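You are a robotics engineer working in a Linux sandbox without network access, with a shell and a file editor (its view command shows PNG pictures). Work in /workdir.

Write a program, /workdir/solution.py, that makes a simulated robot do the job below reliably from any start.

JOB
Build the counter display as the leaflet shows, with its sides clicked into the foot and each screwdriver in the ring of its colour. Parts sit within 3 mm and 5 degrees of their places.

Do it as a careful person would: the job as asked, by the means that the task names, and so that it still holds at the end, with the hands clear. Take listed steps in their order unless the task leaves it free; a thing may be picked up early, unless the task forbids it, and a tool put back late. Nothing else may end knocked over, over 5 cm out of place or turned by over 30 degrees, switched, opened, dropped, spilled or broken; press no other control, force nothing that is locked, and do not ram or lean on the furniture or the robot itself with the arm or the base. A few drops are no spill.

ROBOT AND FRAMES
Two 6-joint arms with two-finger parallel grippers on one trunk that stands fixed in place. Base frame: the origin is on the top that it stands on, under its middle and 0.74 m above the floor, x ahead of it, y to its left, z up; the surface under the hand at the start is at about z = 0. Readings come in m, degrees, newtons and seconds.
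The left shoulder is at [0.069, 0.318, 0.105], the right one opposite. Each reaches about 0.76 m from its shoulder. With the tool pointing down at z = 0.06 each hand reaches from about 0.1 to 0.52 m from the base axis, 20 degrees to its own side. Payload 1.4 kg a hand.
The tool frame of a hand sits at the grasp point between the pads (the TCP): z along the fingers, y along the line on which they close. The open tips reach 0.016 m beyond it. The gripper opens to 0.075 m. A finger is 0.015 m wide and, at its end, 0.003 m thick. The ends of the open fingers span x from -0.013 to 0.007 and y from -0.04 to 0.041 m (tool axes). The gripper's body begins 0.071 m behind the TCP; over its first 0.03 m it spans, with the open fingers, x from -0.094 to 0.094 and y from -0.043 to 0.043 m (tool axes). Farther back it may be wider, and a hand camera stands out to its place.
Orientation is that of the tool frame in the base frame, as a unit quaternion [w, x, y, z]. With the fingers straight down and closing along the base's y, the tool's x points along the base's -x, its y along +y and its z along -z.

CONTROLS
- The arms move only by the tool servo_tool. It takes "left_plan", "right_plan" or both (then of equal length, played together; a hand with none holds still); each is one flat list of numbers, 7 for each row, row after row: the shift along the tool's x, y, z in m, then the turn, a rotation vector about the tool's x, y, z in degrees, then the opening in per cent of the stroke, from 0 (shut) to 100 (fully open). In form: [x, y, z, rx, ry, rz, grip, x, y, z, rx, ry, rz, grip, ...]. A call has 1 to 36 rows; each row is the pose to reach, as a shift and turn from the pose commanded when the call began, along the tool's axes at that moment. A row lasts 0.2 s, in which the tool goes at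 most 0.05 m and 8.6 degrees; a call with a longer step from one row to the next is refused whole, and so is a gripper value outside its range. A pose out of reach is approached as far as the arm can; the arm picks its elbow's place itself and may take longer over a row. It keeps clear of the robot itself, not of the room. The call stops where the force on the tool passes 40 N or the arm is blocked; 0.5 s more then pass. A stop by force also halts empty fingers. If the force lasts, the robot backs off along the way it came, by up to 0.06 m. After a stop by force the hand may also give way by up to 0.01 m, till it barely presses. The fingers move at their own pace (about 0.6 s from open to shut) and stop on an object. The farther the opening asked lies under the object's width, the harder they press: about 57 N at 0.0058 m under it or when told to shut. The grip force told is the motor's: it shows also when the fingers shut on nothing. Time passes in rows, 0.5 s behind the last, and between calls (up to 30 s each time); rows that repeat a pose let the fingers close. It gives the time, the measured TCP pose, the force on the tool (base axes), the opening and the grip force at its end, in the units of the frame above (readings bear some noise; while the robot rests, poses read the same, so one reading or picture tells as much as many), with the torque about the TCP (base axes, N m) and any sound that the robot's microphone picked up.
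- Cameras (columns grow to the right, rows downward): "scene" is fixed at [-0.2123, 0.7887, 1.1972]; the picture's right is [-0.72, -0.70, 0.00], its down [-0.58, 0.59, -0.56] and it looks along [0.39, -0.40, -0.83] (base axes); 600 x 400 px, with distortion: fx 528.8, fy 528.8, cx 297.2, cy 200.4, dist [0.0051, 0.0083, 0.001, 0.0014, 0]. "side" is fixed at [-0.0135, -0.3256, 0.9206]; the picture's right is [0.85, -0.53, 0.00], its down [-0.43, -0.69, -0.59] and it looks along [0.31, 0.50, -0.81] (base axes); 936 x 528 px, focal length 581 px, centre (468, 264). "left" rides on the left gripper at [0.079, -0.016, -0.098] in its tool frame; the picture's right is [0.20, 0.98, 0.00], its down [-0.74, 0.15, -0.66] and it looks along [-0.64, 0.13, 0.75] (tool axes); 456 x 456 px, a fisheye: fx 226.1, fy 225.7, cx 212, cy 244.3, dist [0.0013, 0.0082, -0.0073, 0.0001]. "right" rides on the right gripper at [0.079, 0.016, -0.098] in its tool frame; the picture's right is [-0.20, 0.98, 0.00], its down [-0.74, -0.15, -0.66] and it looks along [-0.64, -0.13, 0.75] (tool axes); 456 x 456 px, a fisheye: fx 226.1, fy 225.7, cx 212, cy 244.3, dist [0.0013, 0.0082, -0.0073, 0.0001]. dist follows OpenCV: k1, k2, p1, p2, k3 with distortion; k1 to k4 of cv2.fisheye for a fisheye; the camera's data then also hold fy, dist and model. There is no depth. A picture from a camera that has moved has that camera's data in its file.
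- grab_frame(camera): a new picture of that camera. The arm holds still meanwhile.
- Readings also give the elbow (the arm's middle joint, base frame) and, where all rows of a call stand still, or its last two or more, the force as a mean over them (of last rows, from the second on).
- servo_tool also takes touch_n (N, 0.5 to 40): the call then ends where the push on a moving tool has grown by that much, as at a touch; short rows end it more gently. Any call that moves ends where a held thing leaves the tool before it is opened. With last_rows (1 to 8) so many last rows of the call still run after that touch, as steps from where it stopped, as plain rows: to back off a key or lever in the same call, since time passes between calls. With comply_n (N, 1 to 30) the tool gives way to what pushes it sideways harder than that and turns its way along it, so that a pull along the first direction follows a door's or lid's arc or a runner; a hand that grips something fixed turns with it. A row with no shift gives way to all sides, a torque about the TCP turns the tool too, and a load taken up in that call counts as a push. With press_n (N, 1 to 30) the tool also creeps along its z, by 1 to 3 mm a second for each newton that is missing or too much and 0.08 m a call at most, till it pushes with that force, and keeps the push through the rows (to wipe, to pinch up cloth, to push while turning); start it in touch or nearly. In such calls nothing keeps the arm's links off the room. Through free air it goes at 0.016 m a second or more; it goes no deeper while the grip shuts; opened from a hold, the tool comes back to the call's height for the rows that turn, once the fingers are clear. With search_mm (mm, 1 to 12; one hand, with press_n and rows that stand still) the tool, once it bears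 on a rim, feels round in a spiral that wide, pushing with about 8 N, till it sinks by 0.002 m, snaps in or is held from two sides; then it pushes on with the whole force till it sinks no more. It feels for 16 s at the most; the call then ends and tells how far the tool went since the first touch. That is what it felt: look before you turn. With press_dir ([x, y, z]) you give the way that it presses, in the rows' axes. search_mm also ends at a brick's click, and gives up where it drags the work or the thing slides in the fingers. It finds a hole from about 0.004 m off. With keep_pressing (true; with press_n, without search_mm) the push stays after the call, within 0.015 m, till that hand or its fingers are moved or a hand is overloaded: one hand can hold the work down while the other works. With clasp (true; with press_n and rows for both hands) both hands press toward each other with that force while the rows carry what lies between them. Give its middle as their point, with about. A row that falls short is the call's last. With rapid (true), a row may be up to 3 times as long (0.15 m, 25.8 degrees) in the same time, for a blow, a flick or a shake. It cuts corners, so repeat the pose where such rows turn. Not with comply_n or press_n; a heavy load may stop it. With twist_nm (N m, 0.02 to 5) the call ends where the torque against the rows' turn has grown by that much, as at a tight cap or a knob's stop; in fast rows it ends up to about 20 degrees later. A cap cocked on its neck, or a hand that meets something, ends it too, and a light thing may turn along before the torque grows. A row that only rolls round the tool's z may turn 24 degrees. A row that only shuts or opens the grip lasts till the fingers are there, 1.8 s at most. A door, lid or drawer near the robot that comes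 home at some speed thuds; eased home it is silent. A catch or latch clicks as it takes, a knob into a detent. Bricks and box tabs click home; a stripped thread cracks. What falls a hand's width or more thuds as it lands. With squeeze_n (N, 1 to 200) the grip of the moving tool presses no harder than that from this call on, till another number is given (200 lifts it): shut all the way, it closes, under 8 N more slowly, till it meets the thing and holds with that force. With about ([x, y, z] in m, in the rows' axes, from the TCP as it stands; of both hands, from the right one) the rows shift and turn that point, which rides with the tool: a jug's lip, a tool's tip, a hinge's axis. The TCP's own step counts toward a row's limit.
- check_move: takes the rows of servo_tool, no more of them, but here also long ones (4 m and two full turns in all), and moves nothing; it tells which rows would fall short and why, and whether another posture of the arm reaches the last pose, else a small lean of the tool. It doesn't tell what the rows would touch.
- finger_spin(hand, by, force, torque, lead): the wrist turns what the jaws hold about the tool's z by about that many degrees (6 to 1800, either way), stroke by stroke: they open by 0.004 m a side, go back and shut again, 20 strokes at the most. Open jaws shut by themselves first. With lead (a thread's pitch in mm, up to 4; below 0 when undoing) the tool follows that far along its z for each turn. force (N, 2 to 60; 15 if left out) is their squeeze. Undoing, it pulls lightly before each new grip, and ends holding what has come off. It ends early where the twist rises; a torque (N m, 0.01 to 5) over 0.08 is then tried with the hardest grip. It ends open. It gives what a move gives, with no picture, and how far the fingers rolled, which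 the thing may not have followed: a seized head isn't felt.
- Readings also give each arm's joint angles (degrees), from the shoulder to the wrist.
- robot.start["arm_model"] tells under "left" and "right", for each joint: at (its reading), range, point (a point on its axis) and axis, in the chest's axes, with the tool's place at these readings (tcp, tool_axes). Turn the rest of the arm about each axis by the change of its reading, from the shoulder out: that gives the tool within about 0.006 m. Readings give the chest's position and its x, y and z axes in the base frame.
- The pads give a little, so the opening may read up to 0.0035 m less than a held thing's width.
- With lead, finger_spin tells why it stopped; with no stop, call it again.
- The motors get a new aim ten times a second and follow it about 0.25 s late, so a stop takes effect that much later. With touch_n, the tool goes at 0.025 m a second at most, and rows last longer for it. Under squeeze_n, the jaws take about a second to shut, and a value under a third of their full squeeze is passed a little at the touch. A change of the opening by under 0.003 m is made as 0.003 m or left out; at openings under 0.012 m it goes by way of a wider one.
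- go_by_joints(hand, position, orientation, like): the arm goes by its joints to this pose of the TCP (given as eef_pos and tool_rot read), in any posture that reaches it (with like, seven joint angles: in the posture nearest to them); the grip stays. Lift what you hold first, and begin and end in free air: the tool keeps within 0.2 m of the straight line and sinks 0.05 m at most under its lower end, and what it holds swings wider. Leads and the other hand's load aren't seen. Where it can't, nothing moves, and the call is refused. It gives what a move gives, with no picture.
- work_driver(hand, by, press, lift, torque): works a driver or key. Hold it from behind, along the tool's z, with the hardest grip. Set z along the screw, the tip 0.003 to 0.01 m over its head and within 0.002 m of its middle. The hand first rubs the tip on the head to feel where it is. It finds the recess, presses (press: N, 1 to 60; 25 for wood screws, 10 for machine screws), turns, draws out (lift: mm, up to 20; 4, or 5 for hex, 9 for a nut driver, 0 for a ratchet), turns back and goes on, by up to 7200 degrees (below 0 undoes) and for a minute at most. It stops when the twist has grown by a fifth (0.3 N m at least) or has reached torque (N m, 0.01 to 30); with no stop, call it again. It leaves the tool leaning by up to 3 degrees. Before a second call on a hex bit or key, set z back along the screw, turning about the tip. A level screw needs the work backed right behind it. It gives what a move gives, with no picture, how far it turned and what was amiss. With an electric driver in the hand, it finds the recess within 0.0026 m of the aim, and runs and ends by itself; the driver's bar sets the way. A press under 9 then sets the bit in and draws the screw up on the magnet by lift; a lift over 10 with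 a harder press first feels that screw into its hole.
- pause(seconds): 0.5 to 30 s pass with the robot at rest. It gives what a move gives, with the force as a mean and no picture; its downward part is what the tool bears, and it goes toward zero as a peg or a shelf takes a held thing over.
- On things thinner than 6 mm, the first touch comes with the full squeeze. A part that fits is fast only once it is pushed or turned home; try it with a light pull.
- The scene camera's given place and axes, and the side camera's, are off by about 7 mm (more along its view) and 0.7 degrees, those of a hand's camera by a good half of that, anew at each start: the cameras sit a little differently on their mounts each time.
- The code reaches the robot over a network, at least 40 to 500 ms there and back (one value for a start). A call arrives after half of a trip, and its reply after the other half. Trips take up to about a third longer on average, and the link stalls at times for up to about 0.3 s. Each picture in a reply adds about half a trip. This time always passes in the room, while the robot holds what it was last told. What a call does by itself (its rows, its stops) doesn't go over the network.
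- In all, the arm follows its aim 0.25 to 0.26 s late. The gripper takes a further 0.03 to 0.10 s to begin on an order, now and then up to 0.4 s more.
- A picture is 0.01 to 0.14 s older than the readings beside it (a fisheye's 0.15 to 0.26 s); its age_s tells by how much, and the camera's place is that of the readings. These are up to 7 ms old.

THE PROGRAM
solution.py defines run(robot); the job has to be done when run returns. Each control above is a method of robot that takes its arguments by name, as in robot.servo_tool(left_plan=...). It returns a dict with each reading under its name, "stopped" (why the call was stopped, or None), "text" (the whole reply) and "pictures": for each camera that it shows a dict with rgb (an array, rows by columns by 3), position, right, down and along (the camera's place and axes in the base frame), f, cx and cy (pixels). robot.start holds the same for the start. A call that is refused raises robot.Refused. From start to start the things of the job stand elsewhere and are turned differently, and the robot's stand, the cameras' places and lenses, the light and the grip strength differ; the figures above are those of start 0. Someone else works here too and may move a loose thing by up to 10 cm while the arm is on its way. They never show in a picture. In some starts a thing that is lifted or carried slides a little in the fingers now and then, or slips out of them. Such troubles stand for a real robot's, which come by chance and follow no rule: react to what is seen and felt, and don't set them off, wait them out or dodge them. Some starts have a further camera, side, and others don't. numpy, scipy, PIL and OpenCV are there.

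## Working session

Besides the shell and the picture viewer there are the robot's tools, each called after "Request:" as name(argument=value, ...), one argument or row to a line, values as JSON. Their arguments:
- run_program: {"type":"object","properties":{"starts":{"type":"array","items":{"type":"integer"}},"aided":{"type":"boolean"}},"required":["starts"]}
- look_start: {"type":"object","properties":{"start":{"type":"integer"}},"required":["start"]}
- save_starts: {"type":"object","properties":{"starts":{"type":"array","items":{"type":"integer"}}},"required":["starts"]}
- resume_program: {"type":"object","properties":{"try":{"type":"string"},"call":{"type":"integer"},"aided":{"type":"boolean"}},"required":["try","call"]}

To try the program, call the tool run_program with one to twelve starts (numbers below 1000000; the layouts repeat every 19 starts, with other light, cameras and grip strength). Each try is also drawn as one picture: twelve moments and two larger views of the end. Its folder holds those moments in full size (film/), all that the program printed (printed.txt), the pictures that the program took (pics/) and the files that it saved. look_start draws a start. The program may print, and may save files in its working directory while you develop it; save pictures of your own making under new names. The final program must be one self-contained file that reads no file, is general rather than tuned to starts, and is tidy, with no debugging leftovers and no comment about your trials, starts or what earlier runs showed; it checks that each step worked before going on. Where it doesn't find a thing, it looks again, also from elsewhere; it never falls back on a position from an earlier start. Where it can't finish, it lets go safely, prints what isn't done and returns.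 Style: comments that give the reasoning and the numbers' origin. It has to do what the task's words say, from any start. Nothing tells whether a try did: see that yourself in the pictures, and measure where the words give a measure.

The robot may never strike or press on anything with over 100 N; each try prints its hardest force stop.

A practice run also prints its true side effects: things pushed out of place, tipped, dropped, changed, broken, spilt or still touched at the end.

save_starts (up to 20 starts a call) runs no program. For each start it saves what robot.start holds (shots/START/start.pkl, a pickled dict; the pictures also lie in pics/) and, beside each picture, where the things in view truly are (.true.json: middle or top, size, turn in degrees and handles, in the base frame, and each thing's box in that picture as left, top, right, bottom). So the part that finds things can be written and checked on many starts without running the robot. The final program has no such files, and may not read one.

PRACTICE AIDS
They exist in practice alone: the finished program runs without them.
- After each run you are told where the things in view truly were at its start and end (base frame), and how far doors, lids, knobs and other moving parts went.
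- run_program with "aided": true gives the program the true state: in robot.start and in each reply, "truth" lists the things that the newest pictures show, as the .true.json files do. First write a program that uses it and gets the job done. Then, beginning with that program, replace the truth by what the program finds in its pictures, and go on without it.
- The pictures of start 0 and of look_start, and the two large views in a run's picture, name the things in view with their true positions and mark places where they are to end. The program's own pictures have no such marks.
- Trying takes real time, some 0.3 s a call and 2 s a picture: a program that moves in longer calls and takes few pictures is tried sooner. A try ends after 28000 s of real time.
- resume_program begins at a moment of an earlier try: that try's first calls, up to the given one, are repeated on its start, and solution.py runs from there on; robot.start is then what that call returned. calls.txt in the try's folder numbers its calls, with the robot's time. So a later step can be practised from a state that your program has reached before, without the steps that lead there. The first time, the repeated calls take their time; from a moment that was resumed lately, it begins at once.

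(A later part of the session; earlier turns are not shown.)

```bash
cd /workdir; cat src/h_job.py
```

```text
# ---------------------------------------------------------------------------------------------
# The job
# ---------------------------------------------------------------------------------------------

WEIGHT = 1.2   # N, about each part's; so much is handed to its seat before the fingers open


class Seat:
    """Where a part goes. `goals` are its equally good final poses in the base part's axes, `points`
    those of its points that enter the openings, `entry` the height over the goal at which they meet
    the rims, `play` the clearance there in x and y (m), and `loose` how far off it may come to rest
    once it is in. It is let go `drop` over the goal, leaning by `lean`; the hand may brush `ignore`."""

    def __init__(self, part, base, goals, points, entry, play, loose, drop=0.0, lean=0, ignore=()):
        self.part, self.base, self.goals = part, base, np.reshape(goals, (-1, 4, 4))
        self.points, self.entry, self.play, self.loose = np.array(points, float), entry, np.array(play), loose
        self.drop, self.lean, self.ignore, self.goal = drop, turn(1, lean), ignore, self.goals[0]
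        self.rise = entry + 0.015 - drop   # from so far over its release the part comes straight down
        self.hand = None                   # the hand's pose that was planned for it
        self.arm = self.hold = None        # the hand that let it go, and how that held it
        self.misses, self.done = 0, False

    def releases(self):
        return self.base.place() @ up(self.drop) @ self.goals @ self.lean

    def offsets(self):
        """How far the entering points are off their final places, in the base part's axes."""
        return carry(inverse(self.base.place()) @ self.part.place(), self.points) - carry(self.goal, self.points)

    def astray(self):
        """Whether the part is too far off: the job allows 3 mm, less what a picture may be wrong by."""
        return np.abs(self.offsets()).max() > 0.0022

    def tool(self, height, spot=(0, 0)):
        """The hand's pose that holds the part this high over its goal."""
        return self.base.place() @ shift(*spot, height) @ self.goal @ self.lean @ inverse(self.part.pose)


ENDS = [(0, -SIDE_Y * MM, 0), (0, SIDE_Y * MM, 0)]


def side_seat(side, base, goal):
    return Seat(side, base, goal, [(0, 0, -TAB_DEPTH * MM)], TAB_DEPTH * MM, (0.0025, 0.0005), spread(1, 1))


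def rest_seat(panel, rest):
    """A panel's own slot in the rest."""
    if panel.name != "sign":
        return side_seat(panel, rest, IN_REST[panel.name])
    goal = IN_REST["sign"]
    return Seat(panel, rest, goal @ turn(2, np.array([0, 180])), ENDS, REST_TOP * MM - goal[2, 3], (0.003, 0.001), spread(2, 2))


def seats(things):
    """The leaflet's steps 2 to 7, in its order."""
    foot = things["foot"]
    out = [side_seat(things[name], foot, shift(0, y * MM, FOOT_TOP * MM))
           for name, y in (("first side", SIDE_Y), ("second side", -SIDE_Y))]
    # For the rear finger to clear the upper rail, the lower one leans forward. At 8 degrees its
    # slots take up to 9 mm of the tenons; it is let go at 6 and slides down the rest by itself.
    out += [Seat(things[name], foot, shift(x * MM, 0, (FOOT_TOP + z) * MM), ENDS, TENON_HEIGHT * MM,
                 (0.0015, 0.0005), spread((0.4, 0.4, 4), (1.5, 1, 0.1)), *way)
            for (name, (x, z)), way in zip(STEPS.items(), [(), (0.01, -8, [things["three-hole rail"]])])]
    out.append(Seat(things["sign"], foot, shift(FORK_X * MM, 0, (FOOT_TOP + FORK_BOTTOM) * MM) @ turn(2, np.array([0, 180])),
                    ENDS, (POST_TOP - FORK_BOTTOM) * MM, (0.0015, 0.01), spread((0.3, 4, 0.3), (0.1, 1, 0.1))))
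    for name, colour in DRIVERS.items():
        rail, shaft = next(rail for rail in RINGS if colour in RINGS[rail]), things[name].shape.shaft
        goals = shift(0, RINGS[rail][colour] * MM, RAIL_TOP * MM) @ turn(2, np.arange(0, 360, 10))
        out.append(Seat(things[name], things[rail], goals, [(0, 0, -shaft)], shaft, (0.002, 0.002), spread(1, (2, 2, 8))))
    return out


class Builder(Handler):
    def __init__(self, robot):
        super().__init__(robot)
        self.seats = seats(self.things)
        self.friction = 4.0   # N, a first guess for sliding the foot

    def face_front(self):
        """Finds the foot's front: pale lettering runs 60 mm either way from the middle of that face."""
        foot = self.things["foot"]
        y, z = grid(np.arange(-115, 116, 5.0), [10, 13, 16])
        face, middle, ends = np.c_[np.full(len(y), -66.0), y, z] * MM, np.abs(y) < 55, np.abs(y) > 75
        flips = (0, 180)
        for arm, k in self.viewpoints(*((carry(pose, face[::8]), -pose[:3, 0]) for pose in foot.place() @ turn(2, flips))):
            picture = self.watch(arm, foot)[0]
            eye, points = arm.camera.place(), carry(foot.place() @ turn(2, flips[k]), face)
            pixels = picture.pixels(carry(inverse(eye), points))
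            seen = picture.within(pixels) & ~hidden(eye[:3, 3], points, join(self.world.boxes(), self.world.arm_boxes()))
            green = sample(picture.rgb, pixels[None])[0, :, 1]   # purple has little of it
            if min((seen & middle).sum(), (seen & ends).sum()) > 12:
                paler = green[seen & middle].mean() / np.median(green[seen & ends])
                foot.turn_over(turn(2, flips[k] + 180 * (paler < 1.3)))
                return
        raise Trouble("the foot's front can't be seen")

    def slide(self, way):
        """Pinches the foot and slides it along a way, as far as one hold serves and the foot follows."""
        foot, holds, arms = self.things["foot"], foot_holds(), list(self.arms.values())
        tools = (way @ holds.poses[:, None]).reshape(-1, 4, 4)
        ratings = np.array([Space(self.world, arm, holds.opening, ignore=[foot], others=False).rate(
            tools, tools @ shift(z=-holds.back)).reshape(-1, len(way)) for arm in arms])
        counts = np.logical_and.accumulate(ratings > GOOD, -1).sum(-1)
        k, j = np.unravel_index((counts - 20 * holds.costs + ratings.mean(-1) - 99 * (counts < 3)).argmax(), counts.shape)
        arm, hold = arms[k], holds.poses[j]
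        if counts[k, j] < 3:
            raise Trouble("no hand can slide the foot")
        self.park(self.other(arm))
        if not self.reach(arm, foot, hold, holds):
            return
        self.grip(arm, 0)
        for poses in np.array_split(way[1:counts[k, j]], counts[k, j] // 3):
            if abs(arm.width - holds.width) > 0.005:
                break
            foot.attach(arm)
            try:
                for pose in poses:
                    self.drag(arm, pose, hold)
                self.bear(arm, arm.place())
            finally:
                arm.loosen(2 * SLOP)   # what is left of the pull bends the arm
                foot.loosen(spread(2, 3), hold)
                foot.settle(*foot.shape.stances[0])
            self.examine([arm], foot, spread((4, 4, 0), (0, 0, 5)), hold)
            moved, turned = gap(foot.place(), poses[-1])
            if moved > 0.025 or turned > 15:
                break
        self.grip(arm, holds.opening)
        self.move(arm, arm.place() @ shift(z=-holds.back - 0.03), 0.005, pace=0.008)
        self.watch(arm, foot)

    def drag(self, arm, pose, hold):
        """One step of a slide. Friction would bend the arm by 30 mm, so it is added to the aim: it
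        acts against the step as if at 75 mm, the mean radius of the foot's underside. How strong it
        is, is learnt from how far the foot falls short."""
        def way_left():
            level = arm.place() @ inverse(hold)
            x, y = carry(inverse(pose), level[:3, 3])[:2]
            return -np.array([x, y, 0.075 * np.radians(heading((inverse(pose) @ level)[:3, 0]))])

        for _ in range(3):
            x, y, spin = direction = unit(way_left())
            self.exert(arm, pose @ hold, self.friction * np.array([x, y, 0, 0, 0, 0.075 * spin]) @ adjoint(inverse(pose)), 0.006)
            self.friction = np.clip(self.friction + 120 * way_left() @ direction, 1, 14)
            if np.linalg.norm(way_left()) < 0.006:
                break

    def outlook(self, remaining):
        """How well the arms reach the hardest of these seats, as the foot now lies."""
        before, ratings = self.world.save(), []
        for seat in remaining:
            ratings.append(Planner(self.world, seat.part, seat.releases(), seat.rise, seat.ignore).wanted.max())
            seat.part.reset(seat.base, seat.goal, seat.loose)
        self.world.restore(before)
        return min(ratings)

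    def set_foot(self):
        """Step 1. The arms can only build with the front roughly toward them and at a fair
        distance, so a foot that lies otherwise is slid there."""
        foot = self.things["foot"]
        for _ in range(10):
            if foot.lost is not None:
                self.search(foot)
            if abs(heading(foot.place()[:3, 0])) < 25 and self.outlook(self.seats) > 0.3:
                return
            self.put_down()
            way, asides = turning_way(self.world)
            if asides:
                thing, spots = asides.popitem()
                holds = holds_for(thing)
                self.lay_down(thing, spots[self.obtain(thing, lambda: spots, holds.lift)], holds)
            else:
                self.slide(way)
        raise Trouble("the foot would not slide to where the arms can build")

    def post(self, seat):
        """Sends the free hand to where its camera shows the held part and its openings, across the pads."""
        arm, helper = seat.part.parent, self.other(seat.part.parent)
        rims = carry(seat.base.place() @ up(seat.entry + MM) @ seat.goal, seat.points)
        points = np.vstack([carry(seat.part.place(), seat.part.shape.skin(0.1)), *np.linspace(rims, rims + [0, 0, 0.03], 8)])
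        across = arm.place()[:3, 1]
        facing = unit(across * np.sign(across @ (helper.base[:3, 3] - rims[0])) + [0, 0, 0.5])
        later = [arm.solve(seat.tool(seat.drop) @ shift(z=-back))[0] for back in (0, 0.06)]
        score, joints = plan_view(self.world, helper, points, facing, [None, *later])
        if score > 0:
            self.travel(helper, joints)

    def sight_in(self, seat):
        """Measures the held part against its base with both hands' cameras."""
        arm, root, planned = seat.part.parent, seat.base.root(), seat.base.place()
        root.loosen(spread((0.5, 0.5, 0), (0, 0, 0.2)))
        views = self.inspect(arm, self.other(arm))
        if max(borne_out(sights, root) for sights in views) < 0.5:
            root.lose()
            raise Trouble(f"the {root.name} is not where it was")
        if max(borne_out(sights, seat.part) for sights in views) < 0.4:
            raise Trouble(f"the {seat.part.name} can't be made out in the hand")
        moved, turned = gap(planned, seat.base.place())
        if moved > 0.012 or turned > 5:
            raise Trouble(f"the {root.name} has been moved")
        # A driver may hang at any turn, so if it has rolled in the pads, the hand needn't follow.
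        seat.goal = seat.goals[gap(seat.goals @ inverse(seat.part.pose), seat.hand)[1].argmin()]

    def engage(self, seat, depth=0.007):
        """Gets the part into its openings. The arm rests less exactly than their play, so it pecks:
        each miss rules out the place where it came down. Gives the place that let it in."""
        arm, above = seat.part.parent, seat.entry + 0.005
        spots = np.stack(grid(*[np.linspace(-0.004, 0.004, 33)] * 2), -1)
        odds = 1 / (1 + (spots ** 2).sum(1) / 0.0012 ** 2) ** 2
        hits = 1 / (1 + (((spots[:, None] - spots) / (seat.play + 0.0003)) ** 4).sum(-1))
        for _ in range(14):
            spot = spots[(hits @ odds).argmax()]
            self.move(arm, seat.tool(above, spot), 0.002, pace=0.006)
            self.sight_in(seat)
            self.move(arm, seat.tool(above, spot), 0.001)
            where = seat.offsets().mean(0)[:2]
            for force in (0,) if seat.drop else (0, 4):   # just inside, friction may hold it
                self.bear(arm, seat.tool(seat.entry - depth, spot), force, pace=0.002)
                if seat.offsets()[:, 2].mean() > seat.entry - 0.2 * depth:
                    break
                arm.loosen(SLOP)   # a rim may bend the arm, which the readings don't tell
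                self.sight_in(seat)
                if seat.offsets()[:, 2].max() < seat.entry - 0.4 * depth:
                    return seat.offsets().mean(0)[:2] * (seat.play < 0.005)
            odds *= 1 - 0.7 * hits[np.linalg.norm(spots - where, axis=1).argmin()]
            self.bear(arm, seat.tool(above, spot))
        raise Trouble(f"the {seat.part.name} does not go in")

    def sink(self, seat, spot):
        """Lowers a part that is in its openings, in stages, so that a jam is felt before it builds up force."""
        arm = seat.part.parent
        for height in [*np.arange(seat.entry - 0.018, 0.008, -0.028), seat.drop]:
            self.bear(arm, seat.tool(height, spot), WEIGHT * (height == 0), pace=0.005)
            if seat.offsets()[:, 2].min() > height + 0.008:
                self.bear(arm, seat.tool(seat.entry + 0.008, spot))
                raise Trouble(f"the {seat.part.name} jams")

    def click(self, seat, spot):
        """Pushes a side home, harder and harder till its catch is heard."""
        arm = seat.part.parent
        for force in range(5, 35, 5):
            self.bear(arm, seat.tool(0, spot), force)
            if "snap" in self.sounds or "click" in self.sounds:
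                self.bear(arm, seat.tool(0, spot))
                return
        self.bear(arm, seat.tool(seat.entry + 0.008, spot))
        raise Trouble(f"the {seat.part.name} did not click")

    def centre(self, seat, spot):
        """The sign has no stop along its forks, so it is set down anew till it is seen in the middle."""
        arm = seat.part.parent
        for _ in range(6):
            self.sight_in(seat)
            if abs(seat.offsets()[:, 1].mean()) < 0.0008:
                return
            self.move(arm, seat.tool(0.008, spot), 0.001, pace=0.005)
            self.bear(arm, seat.tool(0, spot), WEIGHT)

    def release(self, seat):
        """Lets the part go and draws the fingers off it."""
        part, arm = seat.part, seat.part.parent
        seat.arm, seat.hold, rear = arm, inverse(part.pose), part.place() @ shift(0.02, 0, 0.006)
        self.grip(arm, arm.width + (0.005 if seat.drop else 0.014))
        part.reset(seat.base, seat.goal, seat.loose)
        if seat.drop:   # more lean, about the rear finger's tip, frees it from between the rails
            self.bear(arm, rear @ shift(0.001) @ turn(1, -5) @ inverse(rear) @ arm.place())
        self.move(arm, arm.place() @ shift(z=-holds_for(part).back), 0.005, pace=0.008)

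    def press(self, seat, force):
        """A rail that tips as it is let go wedges on its tenons. The shut fingers, turned as they
        held it, push on its highest part: the edge, beyond the 20 mm tenons, levers it free."""
        slope = (inverse(seat.base.place() @ seat.goal) @ seat.part.place())[2, :2]
        x, y = np.clip(slope * [1, 4], [-0.015, -0.06], [0.015, 0.06])
        tips = shift(*-seat.hold[:3, 3]) @ seat.hold @ shift(z=-TIP_REACH)

        def tool(height):
            return seat.base.place() @ seat.goal @ shift(x, y, height + RAIL_TOP * MM) @ seat.lean @ tips

        self.move(seat.arm, tool(0.035))
        self.grip(seat.arm, 0)
        self.move(seat.arm, tool(0.02), 0.001, pace=0.006)
        self.bear(seat.arm, tool(0), force)
        self.bear(seat.arm, tool(0.035))
        self.grip(seat.arm, 0.04)

    def confirm(self, seat):
        """Looks at a part that has been let go: with the other hand, which has the better view,
        then with the one that held it, then from elsewhere."""
        part, front = seat.part, unit(seat.base.place()[:3, :3] @ [-1, 0, 1])
        part.reset(seat.base, seat.goal, seat.loose)
        elsewhere = (arm for arm, _ in self.viewpoints((carry(part.place(), part.shape.skin(0.1)), front)))
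        for arm in itertools.chain([self.other(seat.arm), seat.arm], elsewhere):
            if borne_out(self.examine([arm], part, spread((3, 3, 7), 3))[0], part) > 0.45:
                return
        seat.done = False
        part.lose()
        self.search(part)   # if it is nowhere else, the next attempt looks at its place again
        raise Trouble(f"the {part.name} is not in its place")

    def hover(self, seat, height):
        """Brings the part over its place. A long move ends up to 20 mm off, so it ends higher if it can."""
        arm, heights = seat.part.parent, height + np.array([0.025, 0.012, 0])
        joints, room = arm.solve(seat.tool(heights))
        free = (room > 3) & (self.space(arm).clearance(joints) > 0.008)
        self.go(arm, seat.tool(heights[np.r_[free[:-1], True].argmax()]))
        self.move(arm, seat.tool(height), 0.005)

    def insert(self, seat):
        """Fetches the part and lowers it into its openings. Gives the place that let it in."""
        seat.goal = seat.goals[self.obtain(seat.part, seat.releases, seat.rise, seat.ignore)]
        seat.hand = seat.goal @ inverse(seat.part.pose)
        seat.misses += 1
        self.park(self.other(seat.part.parent))
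        self.hover(seat, seat.entry + 0.018)
        self.post(seat)
        self.sight_in(seat)
        self.sounds = ""
        spot = self.engage(seat)
        self.sink(seat, spot)
        seat.misses = 0
        return spot

    def install(self, seat):
        part = seat.part
        if seat.misses > 1 and part.name not in IN_REST:   # another hold may show it better
            seat.misses = 0
            self.put_down()
        if part.parent is not seat.base or (part.name == "sign" and seat.astray()):
            spot = self.insert(seat)
            if part.name == "sign":
                self.centre(seat, spot)
            elif part.name in IN_REST:
                self.click(seat, spot)
            self.release(seat)
        self.confirm(seat)
        for force in (6, 10, 14):
            if part.name in RINGS and seat.offsets()[:, 2].max() > 0.002:
                self.press(seat, force)
                self.confirm(seat)
        # A clicked side or a hanging driver can't be partly in place.
        if part.name in (*RINGS, "sign") and seat.astray():
            raise Trouble(f"the {part.name} sits {np.abs(seat.offsets()).max() / MM:.1f} mm off its place")
        if part.name not in DRIVERS:   # its fit holds it more exactly than a picture tells
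            along = seat.offsets()[:, 1].mean() * (part.name == "sign")
            part.reset(seat.base, shift(y=along) @ seat.goal, spread(0.2, 0.1))
        seat.done = True

    def put_down(self):
        """Empties the hands: a panel goes back into the rest, anything else onto a free spot."""
        for thing in filter(None, map(self.held, self.arms.values())):
            if thing.name in IN_REST:
                seat = rest_seat(thing, self.things["rest"])
                self.insert(seat)
                self.release(seat)
            else:
                self.lay_down(thing, Planner(self.world, thing, thing.place()[None], 0).spot(), holds_for(thing))

    def review(self):
        """Looks over the finished display, as a later step may have knocked a driver out."""
        foot = self.things["foot"]
        points = np.vstack([carry(part.place(), part.shape.skin(0.1)) for part in self.world.members(foot)])
        drivers = [seat for seat in self.seats if seat.part.name in DRIVERS]
        unseen = drivers
        for arm, _ in self.viewpoints((points[::4], unit(foot.place()[:3, :3] @ [-1, 0, 1]))):
            sights = self.watch(arm, foot)[1].values()
            unseen = [seat for seat in unseen if borne_out(sights, seat.part) < 0.45]
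            if not unseen:
                break
        for seat in unseen:
            self.install(seat)

    def insist(self, step, *arguments):
        """Does a step, and begins it anew from wherever things are if something goes wrong. Gives
        whether it was done."""
        for attempt in range(8):
            try:
                if attempt:
                    self.recover()
                step(*arguments)
                return True
            except (Trouble, ValueError) as trouble:   # a ValueError is a fit without a solution
                print(f"{step.__name__}: {trouble}")
        return False

    def withdraw(self):
        """Takes the hands away. What no place could be found for is lowered till it touches."""
        for arm in self.arms.values():
            thing = self.held(arm)
            if thing:
                with contextlib.suppress(Trouble):
                    self.play(arm, between(arm.aim, up(0.02 - arm.aim[2, 3]) @ arm.aim, np.linspace(0, 1, 26)), touch_n=4)
                self.grip(arm, STROKE)
                thing.attach(None)
                self.recover()
            self.park(arm)

    def build(self):
        steps = [(self.survey,), (self.face_front,), (self.set_foot,), *((self.install, seat) for seat in self.seats), (self.review,)]
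        finished = all(self.insist(*step) for step in steps)
        self.insist(self.put_down)
        self.insist(self.withdraw)
        if finished:
            print("The display is built.")
        else:
            print("Not done:", ", ".join(seat.part.name for seat in self.seats if not seat.done) or "the last look over it")


def run(robot):
    Builder(robot).build()
```

```bash
cd /workdir; cat dev/debug.py
```

```text
# ---- development only ----
import pickle, time, sys
np.set_printoptions(precision=2, suppress=True, linewidth=200)
import builtins
def print(*a, **k):
    t = ' '.join(map(str, a))
    with open('log.txt', 'a') as f: f.write(t + '\n')
    if not t.startswith((' ', 'checkpoint', 'INSTALL')): builtins.print(f'[{COUNT[0]}]', t[:170])
def mmdeg(T): return to_step(T) * [1e3, 1e3, 1e3, 57.3, 57.3, 57.3]
def draw(picture, sights, scale=2, gamma=.8):
    im = (255 * (picture.data['rgb'] / 255.) ** gamma).astype('uint8')[..., ::-1]
    im = cv2.resize(im, None, fx=scale, fy=scale, interpolation=cv2.INTER_CUBIC)
    eye = picture.camera.place()
    for s in sights:
        px, _ = s.project(eye)
        ok = (np.abs(((s.found - px) * s.normals).sum(1)) < 1.2) & (s.clear > .2)
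        for p, o in zip(px, ok):
            q = ((p + .5) * scale - 1).round().astype(int)
            if 0 <= q[0] < im.shape[1] - 1 and 0 <= q[1] < im.shape[0] - 1: im[q[1]:q[1] + 2, q[0]:q[0] + 2] = (0, 255, 0) if o else (0, 0, 255)
    return im
def short(n): return n.replace('-hole rail', '').replace(' driver', '').replace(' side', '')
_look, _snap, _play = Worker.look, Worker.snap, Worker.play
COUNT = [0, 0]
def snap(self, name):
    COUNT[1] += 1
    return _snap(self, name)
def look(self, name, picture=None):
    picture = picture or self.snap(name)
    before = picture.camera.place(); saved = self.world.save()
    out = _look(self, name, picture)
    COUNT[0] += 1
    print(f'  look {COUNT[0]} {name} c{COUNT[1]} t{LAST[0]["time"]:.0f}', mmdeg(inverse(before) @ picture.camera.place()).round(1),
          ' '.join(f'{short(t.name)}:{s.support:.2f}/{s.worth.sum():.0f}' for t, s in out[1].items()), flush=True)
    if SAVE:
        cv2.imwrite(f'look{COUNT[0]:03d}.jpg', draw(picture, out[1].values()), [cv2.IMWRITE_JPEG_QUALITY, 88])
        plain = ([{k: (('node', self.world.nodes.index(v)) if isinstance(v, Node) else v) for k, v in d.items() if k not in ('world', 'shape', 'tried')} for d in saved[0]], saved[1].astype('float32'))
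        pickle.dump((name, picture.data, plain), open(f'look{COUNT[0]:03d}.pkl', 'wb'))
    return out
LAST = [{'time': 0}]
class Spy:
    def __init__(s, robot): s.robot, s.start, s.Refused = robot, robot.start, robot.Refused
    def grab_frame(s, **k): return s.robot.grab_frame(**k)
    def servo_tool(s, **k):
        COUNT[1] += 1
        r = LAST[0] = s.robot.servo_tool(**k); h = list(k)[0][:-5]
        if r['stopped'] or r.get('heard'): print('   call', COUNT[1], r['stopped'], r.get('heard'), 'F', r[h + '_force'], 'w', r[h + '_width'])
        return r
_init = Worker.__init__
def init(self, robot):
    if hasattr(robot, 'Refused'): pickle.dump(dict(robot.start), open('start.pkl', 'wb'))
    _init(self, Spy(robot) if hasattr(robot, 'Refused') else robot)
Worker.__init__ = init
def force(arm): return np.array(LAST[0][arm.name + '_force'])
_find = World.find
def find(self, picture, thing, low, high, mark=0):
    out = _find(self, picture, thing, low, high, mark)
    if out > mark: print('     found', short(thing.name), round(out, 2), (thing.place()[:3, 3] * 1e3).round())
    return out
World.find = find
Worker.look, Worker.snap = look, snap
SAVE = True
def show(self):
    for t in self.things.values():
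        if t.pose is None: print('  ', t.name, 'MISSING'); continue
        p = t.place(); J = adjoint(inverse(p)) @ t.slope(); sd = np.sqrt(np.diag(J @ self.world.cover @ J.T)) * [1e3, 1e3, 1e3, 57, 57, 57]
        print('  ', short(t.name), (p[:3, 3] * 1e3).round(0), round(float(heading(-p[:3, 2] if t.name in DRIVERS else p[:3, 0]))), sd.round(1))
    for a in self.arms.values(): print('  ', a.name, np.degrees(a.errors[:12]), a.errors[12:] * [1e3, 1e3, 1e3, 57, 57, 57])
def checkpoint(self, name):
    saved = self.world.save()
    plain = ([{k: (('node', self.world.nodes.index(v)) if isinstance(v, Node) else v) for k, v in d.items() if k not in ('world', 'shape', 'tried')} for d in saved[0]], saved[1])
    pickle.dump((plain, self.grips, self.world.breadth), open(name + '.ck', 'wb')); print('checkpoint', name, 'call', COUNT[1], 'time', LAST[0]['time'])
def revive(world, plain):
    world.restore(([{k: (world.nodes[v[1]] if isinstance(v, tuple) and v[0] == 'node' else v) for k, v in d.items()} for d in plain[0]], plain[1].astype(float)))
def resume(cls, robot, run, name):
    import glob
    d = sorted(glob.glob(f'/workdir/runs/{run}*'), key=len)[0]
    class R: pass
    r = R(); r.start = pickle.load(open(f'{d}/start.pkl', 'rb'))
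    self = cls(r); self.robot = Spy(robot); pickle.dump(r.start, open('start.pkl', 'wb'))
    plain, self.grips, self.world.breadth = pickle.load(open(f'{d}/{name}.ck', 'rb')); revive(self.world, plain)
    return self
def wrapm(cls, name, before=None, after=None):
    old = getattr(cls, name)
    def new(self, *a, **k):
        if before: before(self, *a)
        out = old(self, *a, **k)
        if after: after(self, out, *a)
        return out
    new.__name__ = name; setattr(cls, name, new)
def holdtext(h): return f'at {(h[:3,3]*1e3).round(0)} z {h[:3,2]} x {h[:3,0]}'
wrapm(Planner, 'pick', None, lambda s, o: print(' PICK', s.thing.name, o[0].name, holdtext(o[1])))
wrapm(Planner, 'meeting', None, lambda s, o, *a: print(' MEET', o[0].round(), holdtext(o[1])))
wrapm(Handler, 'lay_down', lambda s, t, sp, h: print(' LAY', t.name, sp[:3, 3]))
wrapm(Handler, 'search', lambda s, t: print(' SEARCH', t.name))
def _cl(s, o, arm, t, hold, holds): s.hold0 = hold; print('   clamp w', arm.width, mmdeg(t.pose @ hold).round(1))
wrapm(Handler, 'clamp', None, _cl)
wrapm(Handler, 'inspect', None, lambda s, o, arm, *a: print('     in hand w', arm.width, mmdeg(s.held(arm).pose @ getattr(s, 'hold0', inverse(s.held(arm).pose))).round(1)))
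wrapm(World, 'refit', None, lambda s, o, S, *a: o and print('     refit', S[0].thing.name))
SEAT = [None]
def seattext(): return str((SEAT[0].offsets() * 1e3).ravel().round(1)) + ' rot ' + str(mmdeg(inverse(SEAT[0].goal) @ inverse(SEAT[0].base.place()) @ SEAT[0].part.place())[3:].round(1))
wrapm(Builder, 'insert', lambda s, seat: SEAT.__setitem__(0, seat))
def _in(s, seat): SEAT[0] = seat; print('INSTALL', seat.part.name, 't', LAST[0]['time'], 'call', COUNT[1])
def _done(s, o, seat): print(' DONE', seat.part.name, seattext()); checkpoint(s, short(seat.part.name))
wrapm(Builder, 'install', _in, _done)
wrapm(Worker, 'bear', None, lambda s, o, arm, tool, *f: SEAT[0] and SEAT[0].part.pose is not None and print('     bear', f, seattext(), 'F', force(arm)))
wrapm(Builder, 'face_front', None, lambda s, o: (show(s), checkpoint(s, 'front')))
wrapm(Builder, 'post', None, lambda s, o, seat: checkpoint(s, short(seat.part.name) + '_above'))
wrapm(Builder, 'sight_in', None, lambda s, o, seat: print('     seen', seattext()))
wrapm(Builder, 'confirm', None, lambda s, o, seat, *a: print('     confirm', seattext()))
wrapm(Builder, 'press', lambda s, *a: print(' PRESS', a[1]))
wrapm(Builder, 'review', lambda s: print(' REVIEW'))
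wrapm(Builder, 'release', lambda s, seat: checkpoint(s, short(seat.part.name) + '_in'))
wrapm(World, 'find_near', None, lambda s, o, p, t, *a: o and t.name == 'foot' and print(' FOOT MOVED'))
wrapm(Builder, 'slide', lambda s, way: print(' SLIDE', [(*(p[:2,3]*1e3).round().tolist(), round(heading(p[:3,0]))) for p in way[[0,3,-4,-1]]]), lambda s, o, way: print(' SLID', s.things['foot'].place()[:2,3]*1e3, heading(s.things['foot'].place()[:3,0])))
wrapm(Handler, 'examine', None, lambda s, o, arms, t, *a: t.name == 'foot' and print('     foot', t.place()[:2,3]*1e3, heading(t.place()[:3,0]).round(1), 'w', arms[0].width))
wrapm(Builder, 'drag', None, lambda s, o, arm, pose, hold: print('     drag', mmdeg(inverse(pose) @ arm.place() @ inverse(hold)).round(1), round(s.friction, 1), force(arm)))
wrapm(Builder, 'outlook', None, lambda s, o, *a: print(' OUTLOOK', round(o, 2)))
wrapm(Builder, 'set_foot', None, lambda s, o: checkpoint(s, 'foot'))
```

```bash
cd /workdir; cat src/e_robot.py
```

```text
# ---------------------------------------------------------------------------------------------
# Moving and looking
# ---------------------------------------------------------------------------------------------

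STROKE = 0.075
# Degrees that each joint gives per N m, measured by pressing: its motor's spring and its flex.
GIVE = np.array([0.72, 0.77, 0.87, 6.0, 6.3, 6.3])
PARK = {"left": np.array([70.0, -35, 105, 55, 0, 0]), "right": np.array([-45.0, -35, 105, 55, 0, 0])}
TABLE = (np.array([0.0, -0.65]), np.array([0.62, 0.9]))   # the part of the table that the arms reach
SURE = 1.35   # a mark from World.find that only the thing itself gets
# Postures that keep the hand over 0.24 m high. The second set is for what the first did not show.
SWEEPS = [{"left": [(10, -25, 95, 75, 0, 0), (-25, -15, 85, 80, -20, -45), (-60, -30, 100, 80, 15, 10),
                    (25, -5, 75, 80, 25, 50), (50, -40, 103, 82, -5, -10), (80, -30, 100, 80, -20, 20)],
           "right": [(5, -35, 100, 82, 0, 0), (35, -15, 85, 80, 20, 45), (65, -5, 75, 80, -20, -20)]},
          {"left": [(100, -10, 80, 80, 0, 60), (35, 5, 65, 80, 0, -60), (-10, -45, 104, 82, 0, 0),
                    (-45, 5, 65, 80, 0, 60), (-70, -10, 80, 80, 0, -60)],
           "right": [(-20, -10, 80, 80, 0, -50), (25, -40, 103, 82, 0, 0), (50, 10, 60, 80, 0, 60)]}]


class Worker:
    def __init__(self, robot):
        self.robot, self.world = robot, World(robot.start)
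        self.things, self.arms = self.world.things, self.world.arms
        self.grips = dict.fromkeys(HANDS, 100.0)
        self.sounds = ""
        for hand in HANDS:
            self.world.fit_fingers(self.world.picture(hand, robot.start["pictures"][hand]))

    def play(self, arm, reads, grip=None, slack=None, **options):
        """Sends poses, given as they would be read in free air. arm.aim is that pose for the
        present command. A move with `slack` is a free one: it teaches how far the arm comes to rest
        off its command, and counts as held up where that changes by more than the way explains."""
        far, turned = gap(np.array([arm.aim, *reads[:-1]]), np.array(reads))
        way = np.maximum(far, 0.003 * turned).sum()
        if grip is not None:
            self.grips[arm.name] = float(np.clip(100 * grip / STROKE, 0, 100))
        for k in range(0, len(reads), 26):   # so few rows never turn by half a turn
            steps = to_step(inverse(arm.aim) @ np.array(reads[k:k + 26]))
            rows = np.c_[steps[:, :3], np.degrees(steps[:, 3:]), np.full(len(steps), self.grips[arm.name])]
            try:
                reply = self.robot.servo_tool(**{arm.name + "_plan": rows.ravel().tolist()}, **options)
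            except self.robot.Refused as refusal:
                raise Trouble(f"a move was refused: {refusal}") from None
            self.sounds += str(reply.get("heard", ""))
            for each in self.arms.values():
                each.note(reply)
            if reply["stopped"]:
                arm.aim = arm.read
                raise Trouble(f"the {arm.name} arm was stopped: {reply['stopped']}")
            arm.aim = reads[k + len(steps) - 1]
        if slack:
            if gap(arm.aim, arm.read)[0] > slack + min(0.15 * way, 0.02):
                self.play(arm, self.line(arm, arm.read_joints))   # takes the push off
                raise Trouble(f"the {arm.name} arm was held up")
            # Each rest scatters by about 0.8 mm, so a short move is believed only by half.
            arm.aim = between(arm.aim, arm.read, min(1.0, 0.5 + way / 0.04))

    def line(self, arm, joints, pace=0.012):
        """Readings on the straight way to a posture. The last is repeated, as the arm follows late."""
        goal = link_poses(arm.base, joints)[-1]
        far, turned = gap(arm.aim, goal)
        count = int(max(far, turned * 0.003) / pace) + 1
        return [*between(arm.aim, goal, np.arange(1, count + 1) / count), goal, goal]

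    def posture(self, arm, tool):
        joints, room = arm.solve(tool)
        if room < -1 or not np.allclose(arm.tool(joints), tool, atol=0.003):
            raise Trouble(f"out of the {arm.name} arm's reach")
        return joints

    def move(self, arm, tool, tolerance=0.003, pace=0.012):
        """Goes straight to a true pose, then works off what friction left over."""
        for _ in range(4):
            self.play(arm, self.line(arm, self.posture(arm, tool), pace), slack=max(2 * tolerance, 0.007))
            far, turned = gap(arm.place(), tool)
            if max(far, turned * 0.002) < tolerance:
                break

    def exert(self, arm, tool, wrench, pace):
        """Holds a true pose and exerts a force and a torque (about the base's origin). The joints
        are springs, so each is aimed beyond its place by its own share of the load; a plain aim
        along the force would tip the wrist."""
        joints = self.posture(arm, tool)
        self.play(arm, self.line(arm, joints + GIVE * (wrench @ joint_axes(*arm.truth(joints))), pace))

    def bear(self, arm, tool, force=0.0, pace=0.004):
        """Holds a true pose and bears down with a force."""
        down = np.array([0, 0, -force])
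        self.exert(arm, tool, np.r_[down, np.cross(tool[:3, 3], down)], pace)

    def held(self, arm):
        return next((thing for thing in self.world.known() if thing.parent is arm), None)

    def space(self, arm, **options):
        thing = self.held(arm)
        return Space(self.world, arm, arm.width, thing and (thing, thing.pose), **options)

    def travel(self, arm, joints):
        """Goes to a posture by a free way."""
        way, reads = self.space(arm).route(arm.read_joints, joints), self.line(arm, arm.read_joints)[:-3]
        for a, b in zip(way, way[1:]):
            poses = link_poses(arm.base, np.linspace(a, b, 20))[-1]
            far, turned = gap(poses[:-1], poses[1:])
            count = int(19 * max(far.max() / 0.036, turned.max() / 6.5) * np.pi / 2) + 1
            shares = (1 - np.cos(np.pi * np.arange(1, count + 1) / count)) / 2   # eases in and out
            reads += list(link_poses(arm.base, a + np.outer(shares, b - a))[-1])
        self.play(arm, reads + reads[-1:] * 2, slack=0.01)

    def grip(self, arm, width):
        self.play(arm, [arm.aim] * 2, width)

    def snap(self, name):
        return self.world.picture(name, self.robot.grab_frame(camera=name)["pictures"][name])

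    def look(self, name, picture=None):
        """Fits a new picture. Gives the sights by thing; those that it doesn't bear out change nothing."""
        world, picture = self.world, picture or self.snap(name)
        things, doubted, aimed = world.known(), {}, False
        for thing in things:
            if thing.parent in self.arms.values():
                thing.loosen(spread(0.3, 0.3), inverse(thing.pose))
        while True:
            standing = [s.thing for s in world.sights(picture, things) if not s.thing.rides(picture.camera.parent)]
            if standing and (aimed or world.blur(picture, standing) > 4):
                world.aim(picture, standing)
            sights, cover = world.fit(picture, lambda: world.sights(picture, things), (10, 7, 5, 3, 2, 2))
            weak = [sight for sight in sights if sight.support < 0.45]
            if not weak:
                world.commit(cover)
                break
            world.trial = np.zeros(len(world.trial))
            if not aimed and len(weak) > 0.5 * len(sights):
                aimed = True
                continue
            doubted.update({sight.thing: sight for sight in weak})
            things = [thing for thing in things if thing not in doubted]
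        return picture, {**doubted, **{sight.thing: sight for sight in sights}}

    def rise(self, arm):
        """Straight up from the start, till the hand is above everything. That high, the wrist only
        reaches with the fingers tilted outward."""
        tool, yaw = arm.place(), turn(2, arm.read_joints[0])
        goal = shift(*tool[:2, 3], 0.29) @ yaw @ turn(1, -36) @ inverse(shift(*tool[:3, 3]) @ yaw) @ tool
        self.move(arm, goal, 0.02, pace=0.02)

    def discover(self, picture, sights, marks):
        """Looks in a picture for all that is not yet surely found. The parts lie round the foot."""
        foot = self.things["foot"]
        for thing in marks:
            if thing in sights and sights[thing].support < 0.3 and sights[thing].worth.sum() > 20:
                marks[thing] = 0
            if marks[thing] > SURE or (thing.name in DRIVERS and not picture.fisheye):
                continue
            if thing.name == "rest":
                self.world.fill_rest()
            if thing is foot:
                marks[thing] = self.world.find(picture, thing, *TABLE, marks[thing])
            elif foot.pose is not None:
                middle = foot.place()[:2, 3]
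                marks[thing] = self.world.find(picture, thing, np.maximum(TABLE[0], middle - 0.5),
                                               np.minimum(TABLE[1], middle + 0.5), marks[thing])

    def survey(self):
        """Finds all parts. The sweeps, with the wrists turned this way and that, also show the arms' errors."""
        marks = {thing: 0 for thing in self.things.values() if thing.name not in IN_REST}
        for hand, arm in self.arms.items():
            if arm.place()[2, 3] < 0.2:
                self.rise(arm)
            self.travel(arm, PARK[hand])
        for name in self.world.cameras:
            if name not in HANDS:
                self.discover(*self.look(name), marks)
        for sweeps in SWEEPS:
            for hand, arm in self.arms.items():
                for joints in sweeps[hand]:
                    self.travel(arm, np.array(joints, float))
                    picture = self.snap(hand)
                    self.world.fit_fingers(picture)
                    self.discover(*self.look(hand, picture), marks)
                self.travel(arm, PARK[hand])
            if min(marks.values()) > 0:
                break
        missing = [thing.name for thing in marks if thing.pose is None and thing.name != "leaflet"]
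        if missing:
            raise Trouble("not found: " + ", ".join(missing))
        across = [thing.place()[1, 3] for thing in self.world.known() if thing.name not in RINGS]
        self.world.breadth = (min(across), max(across))
```

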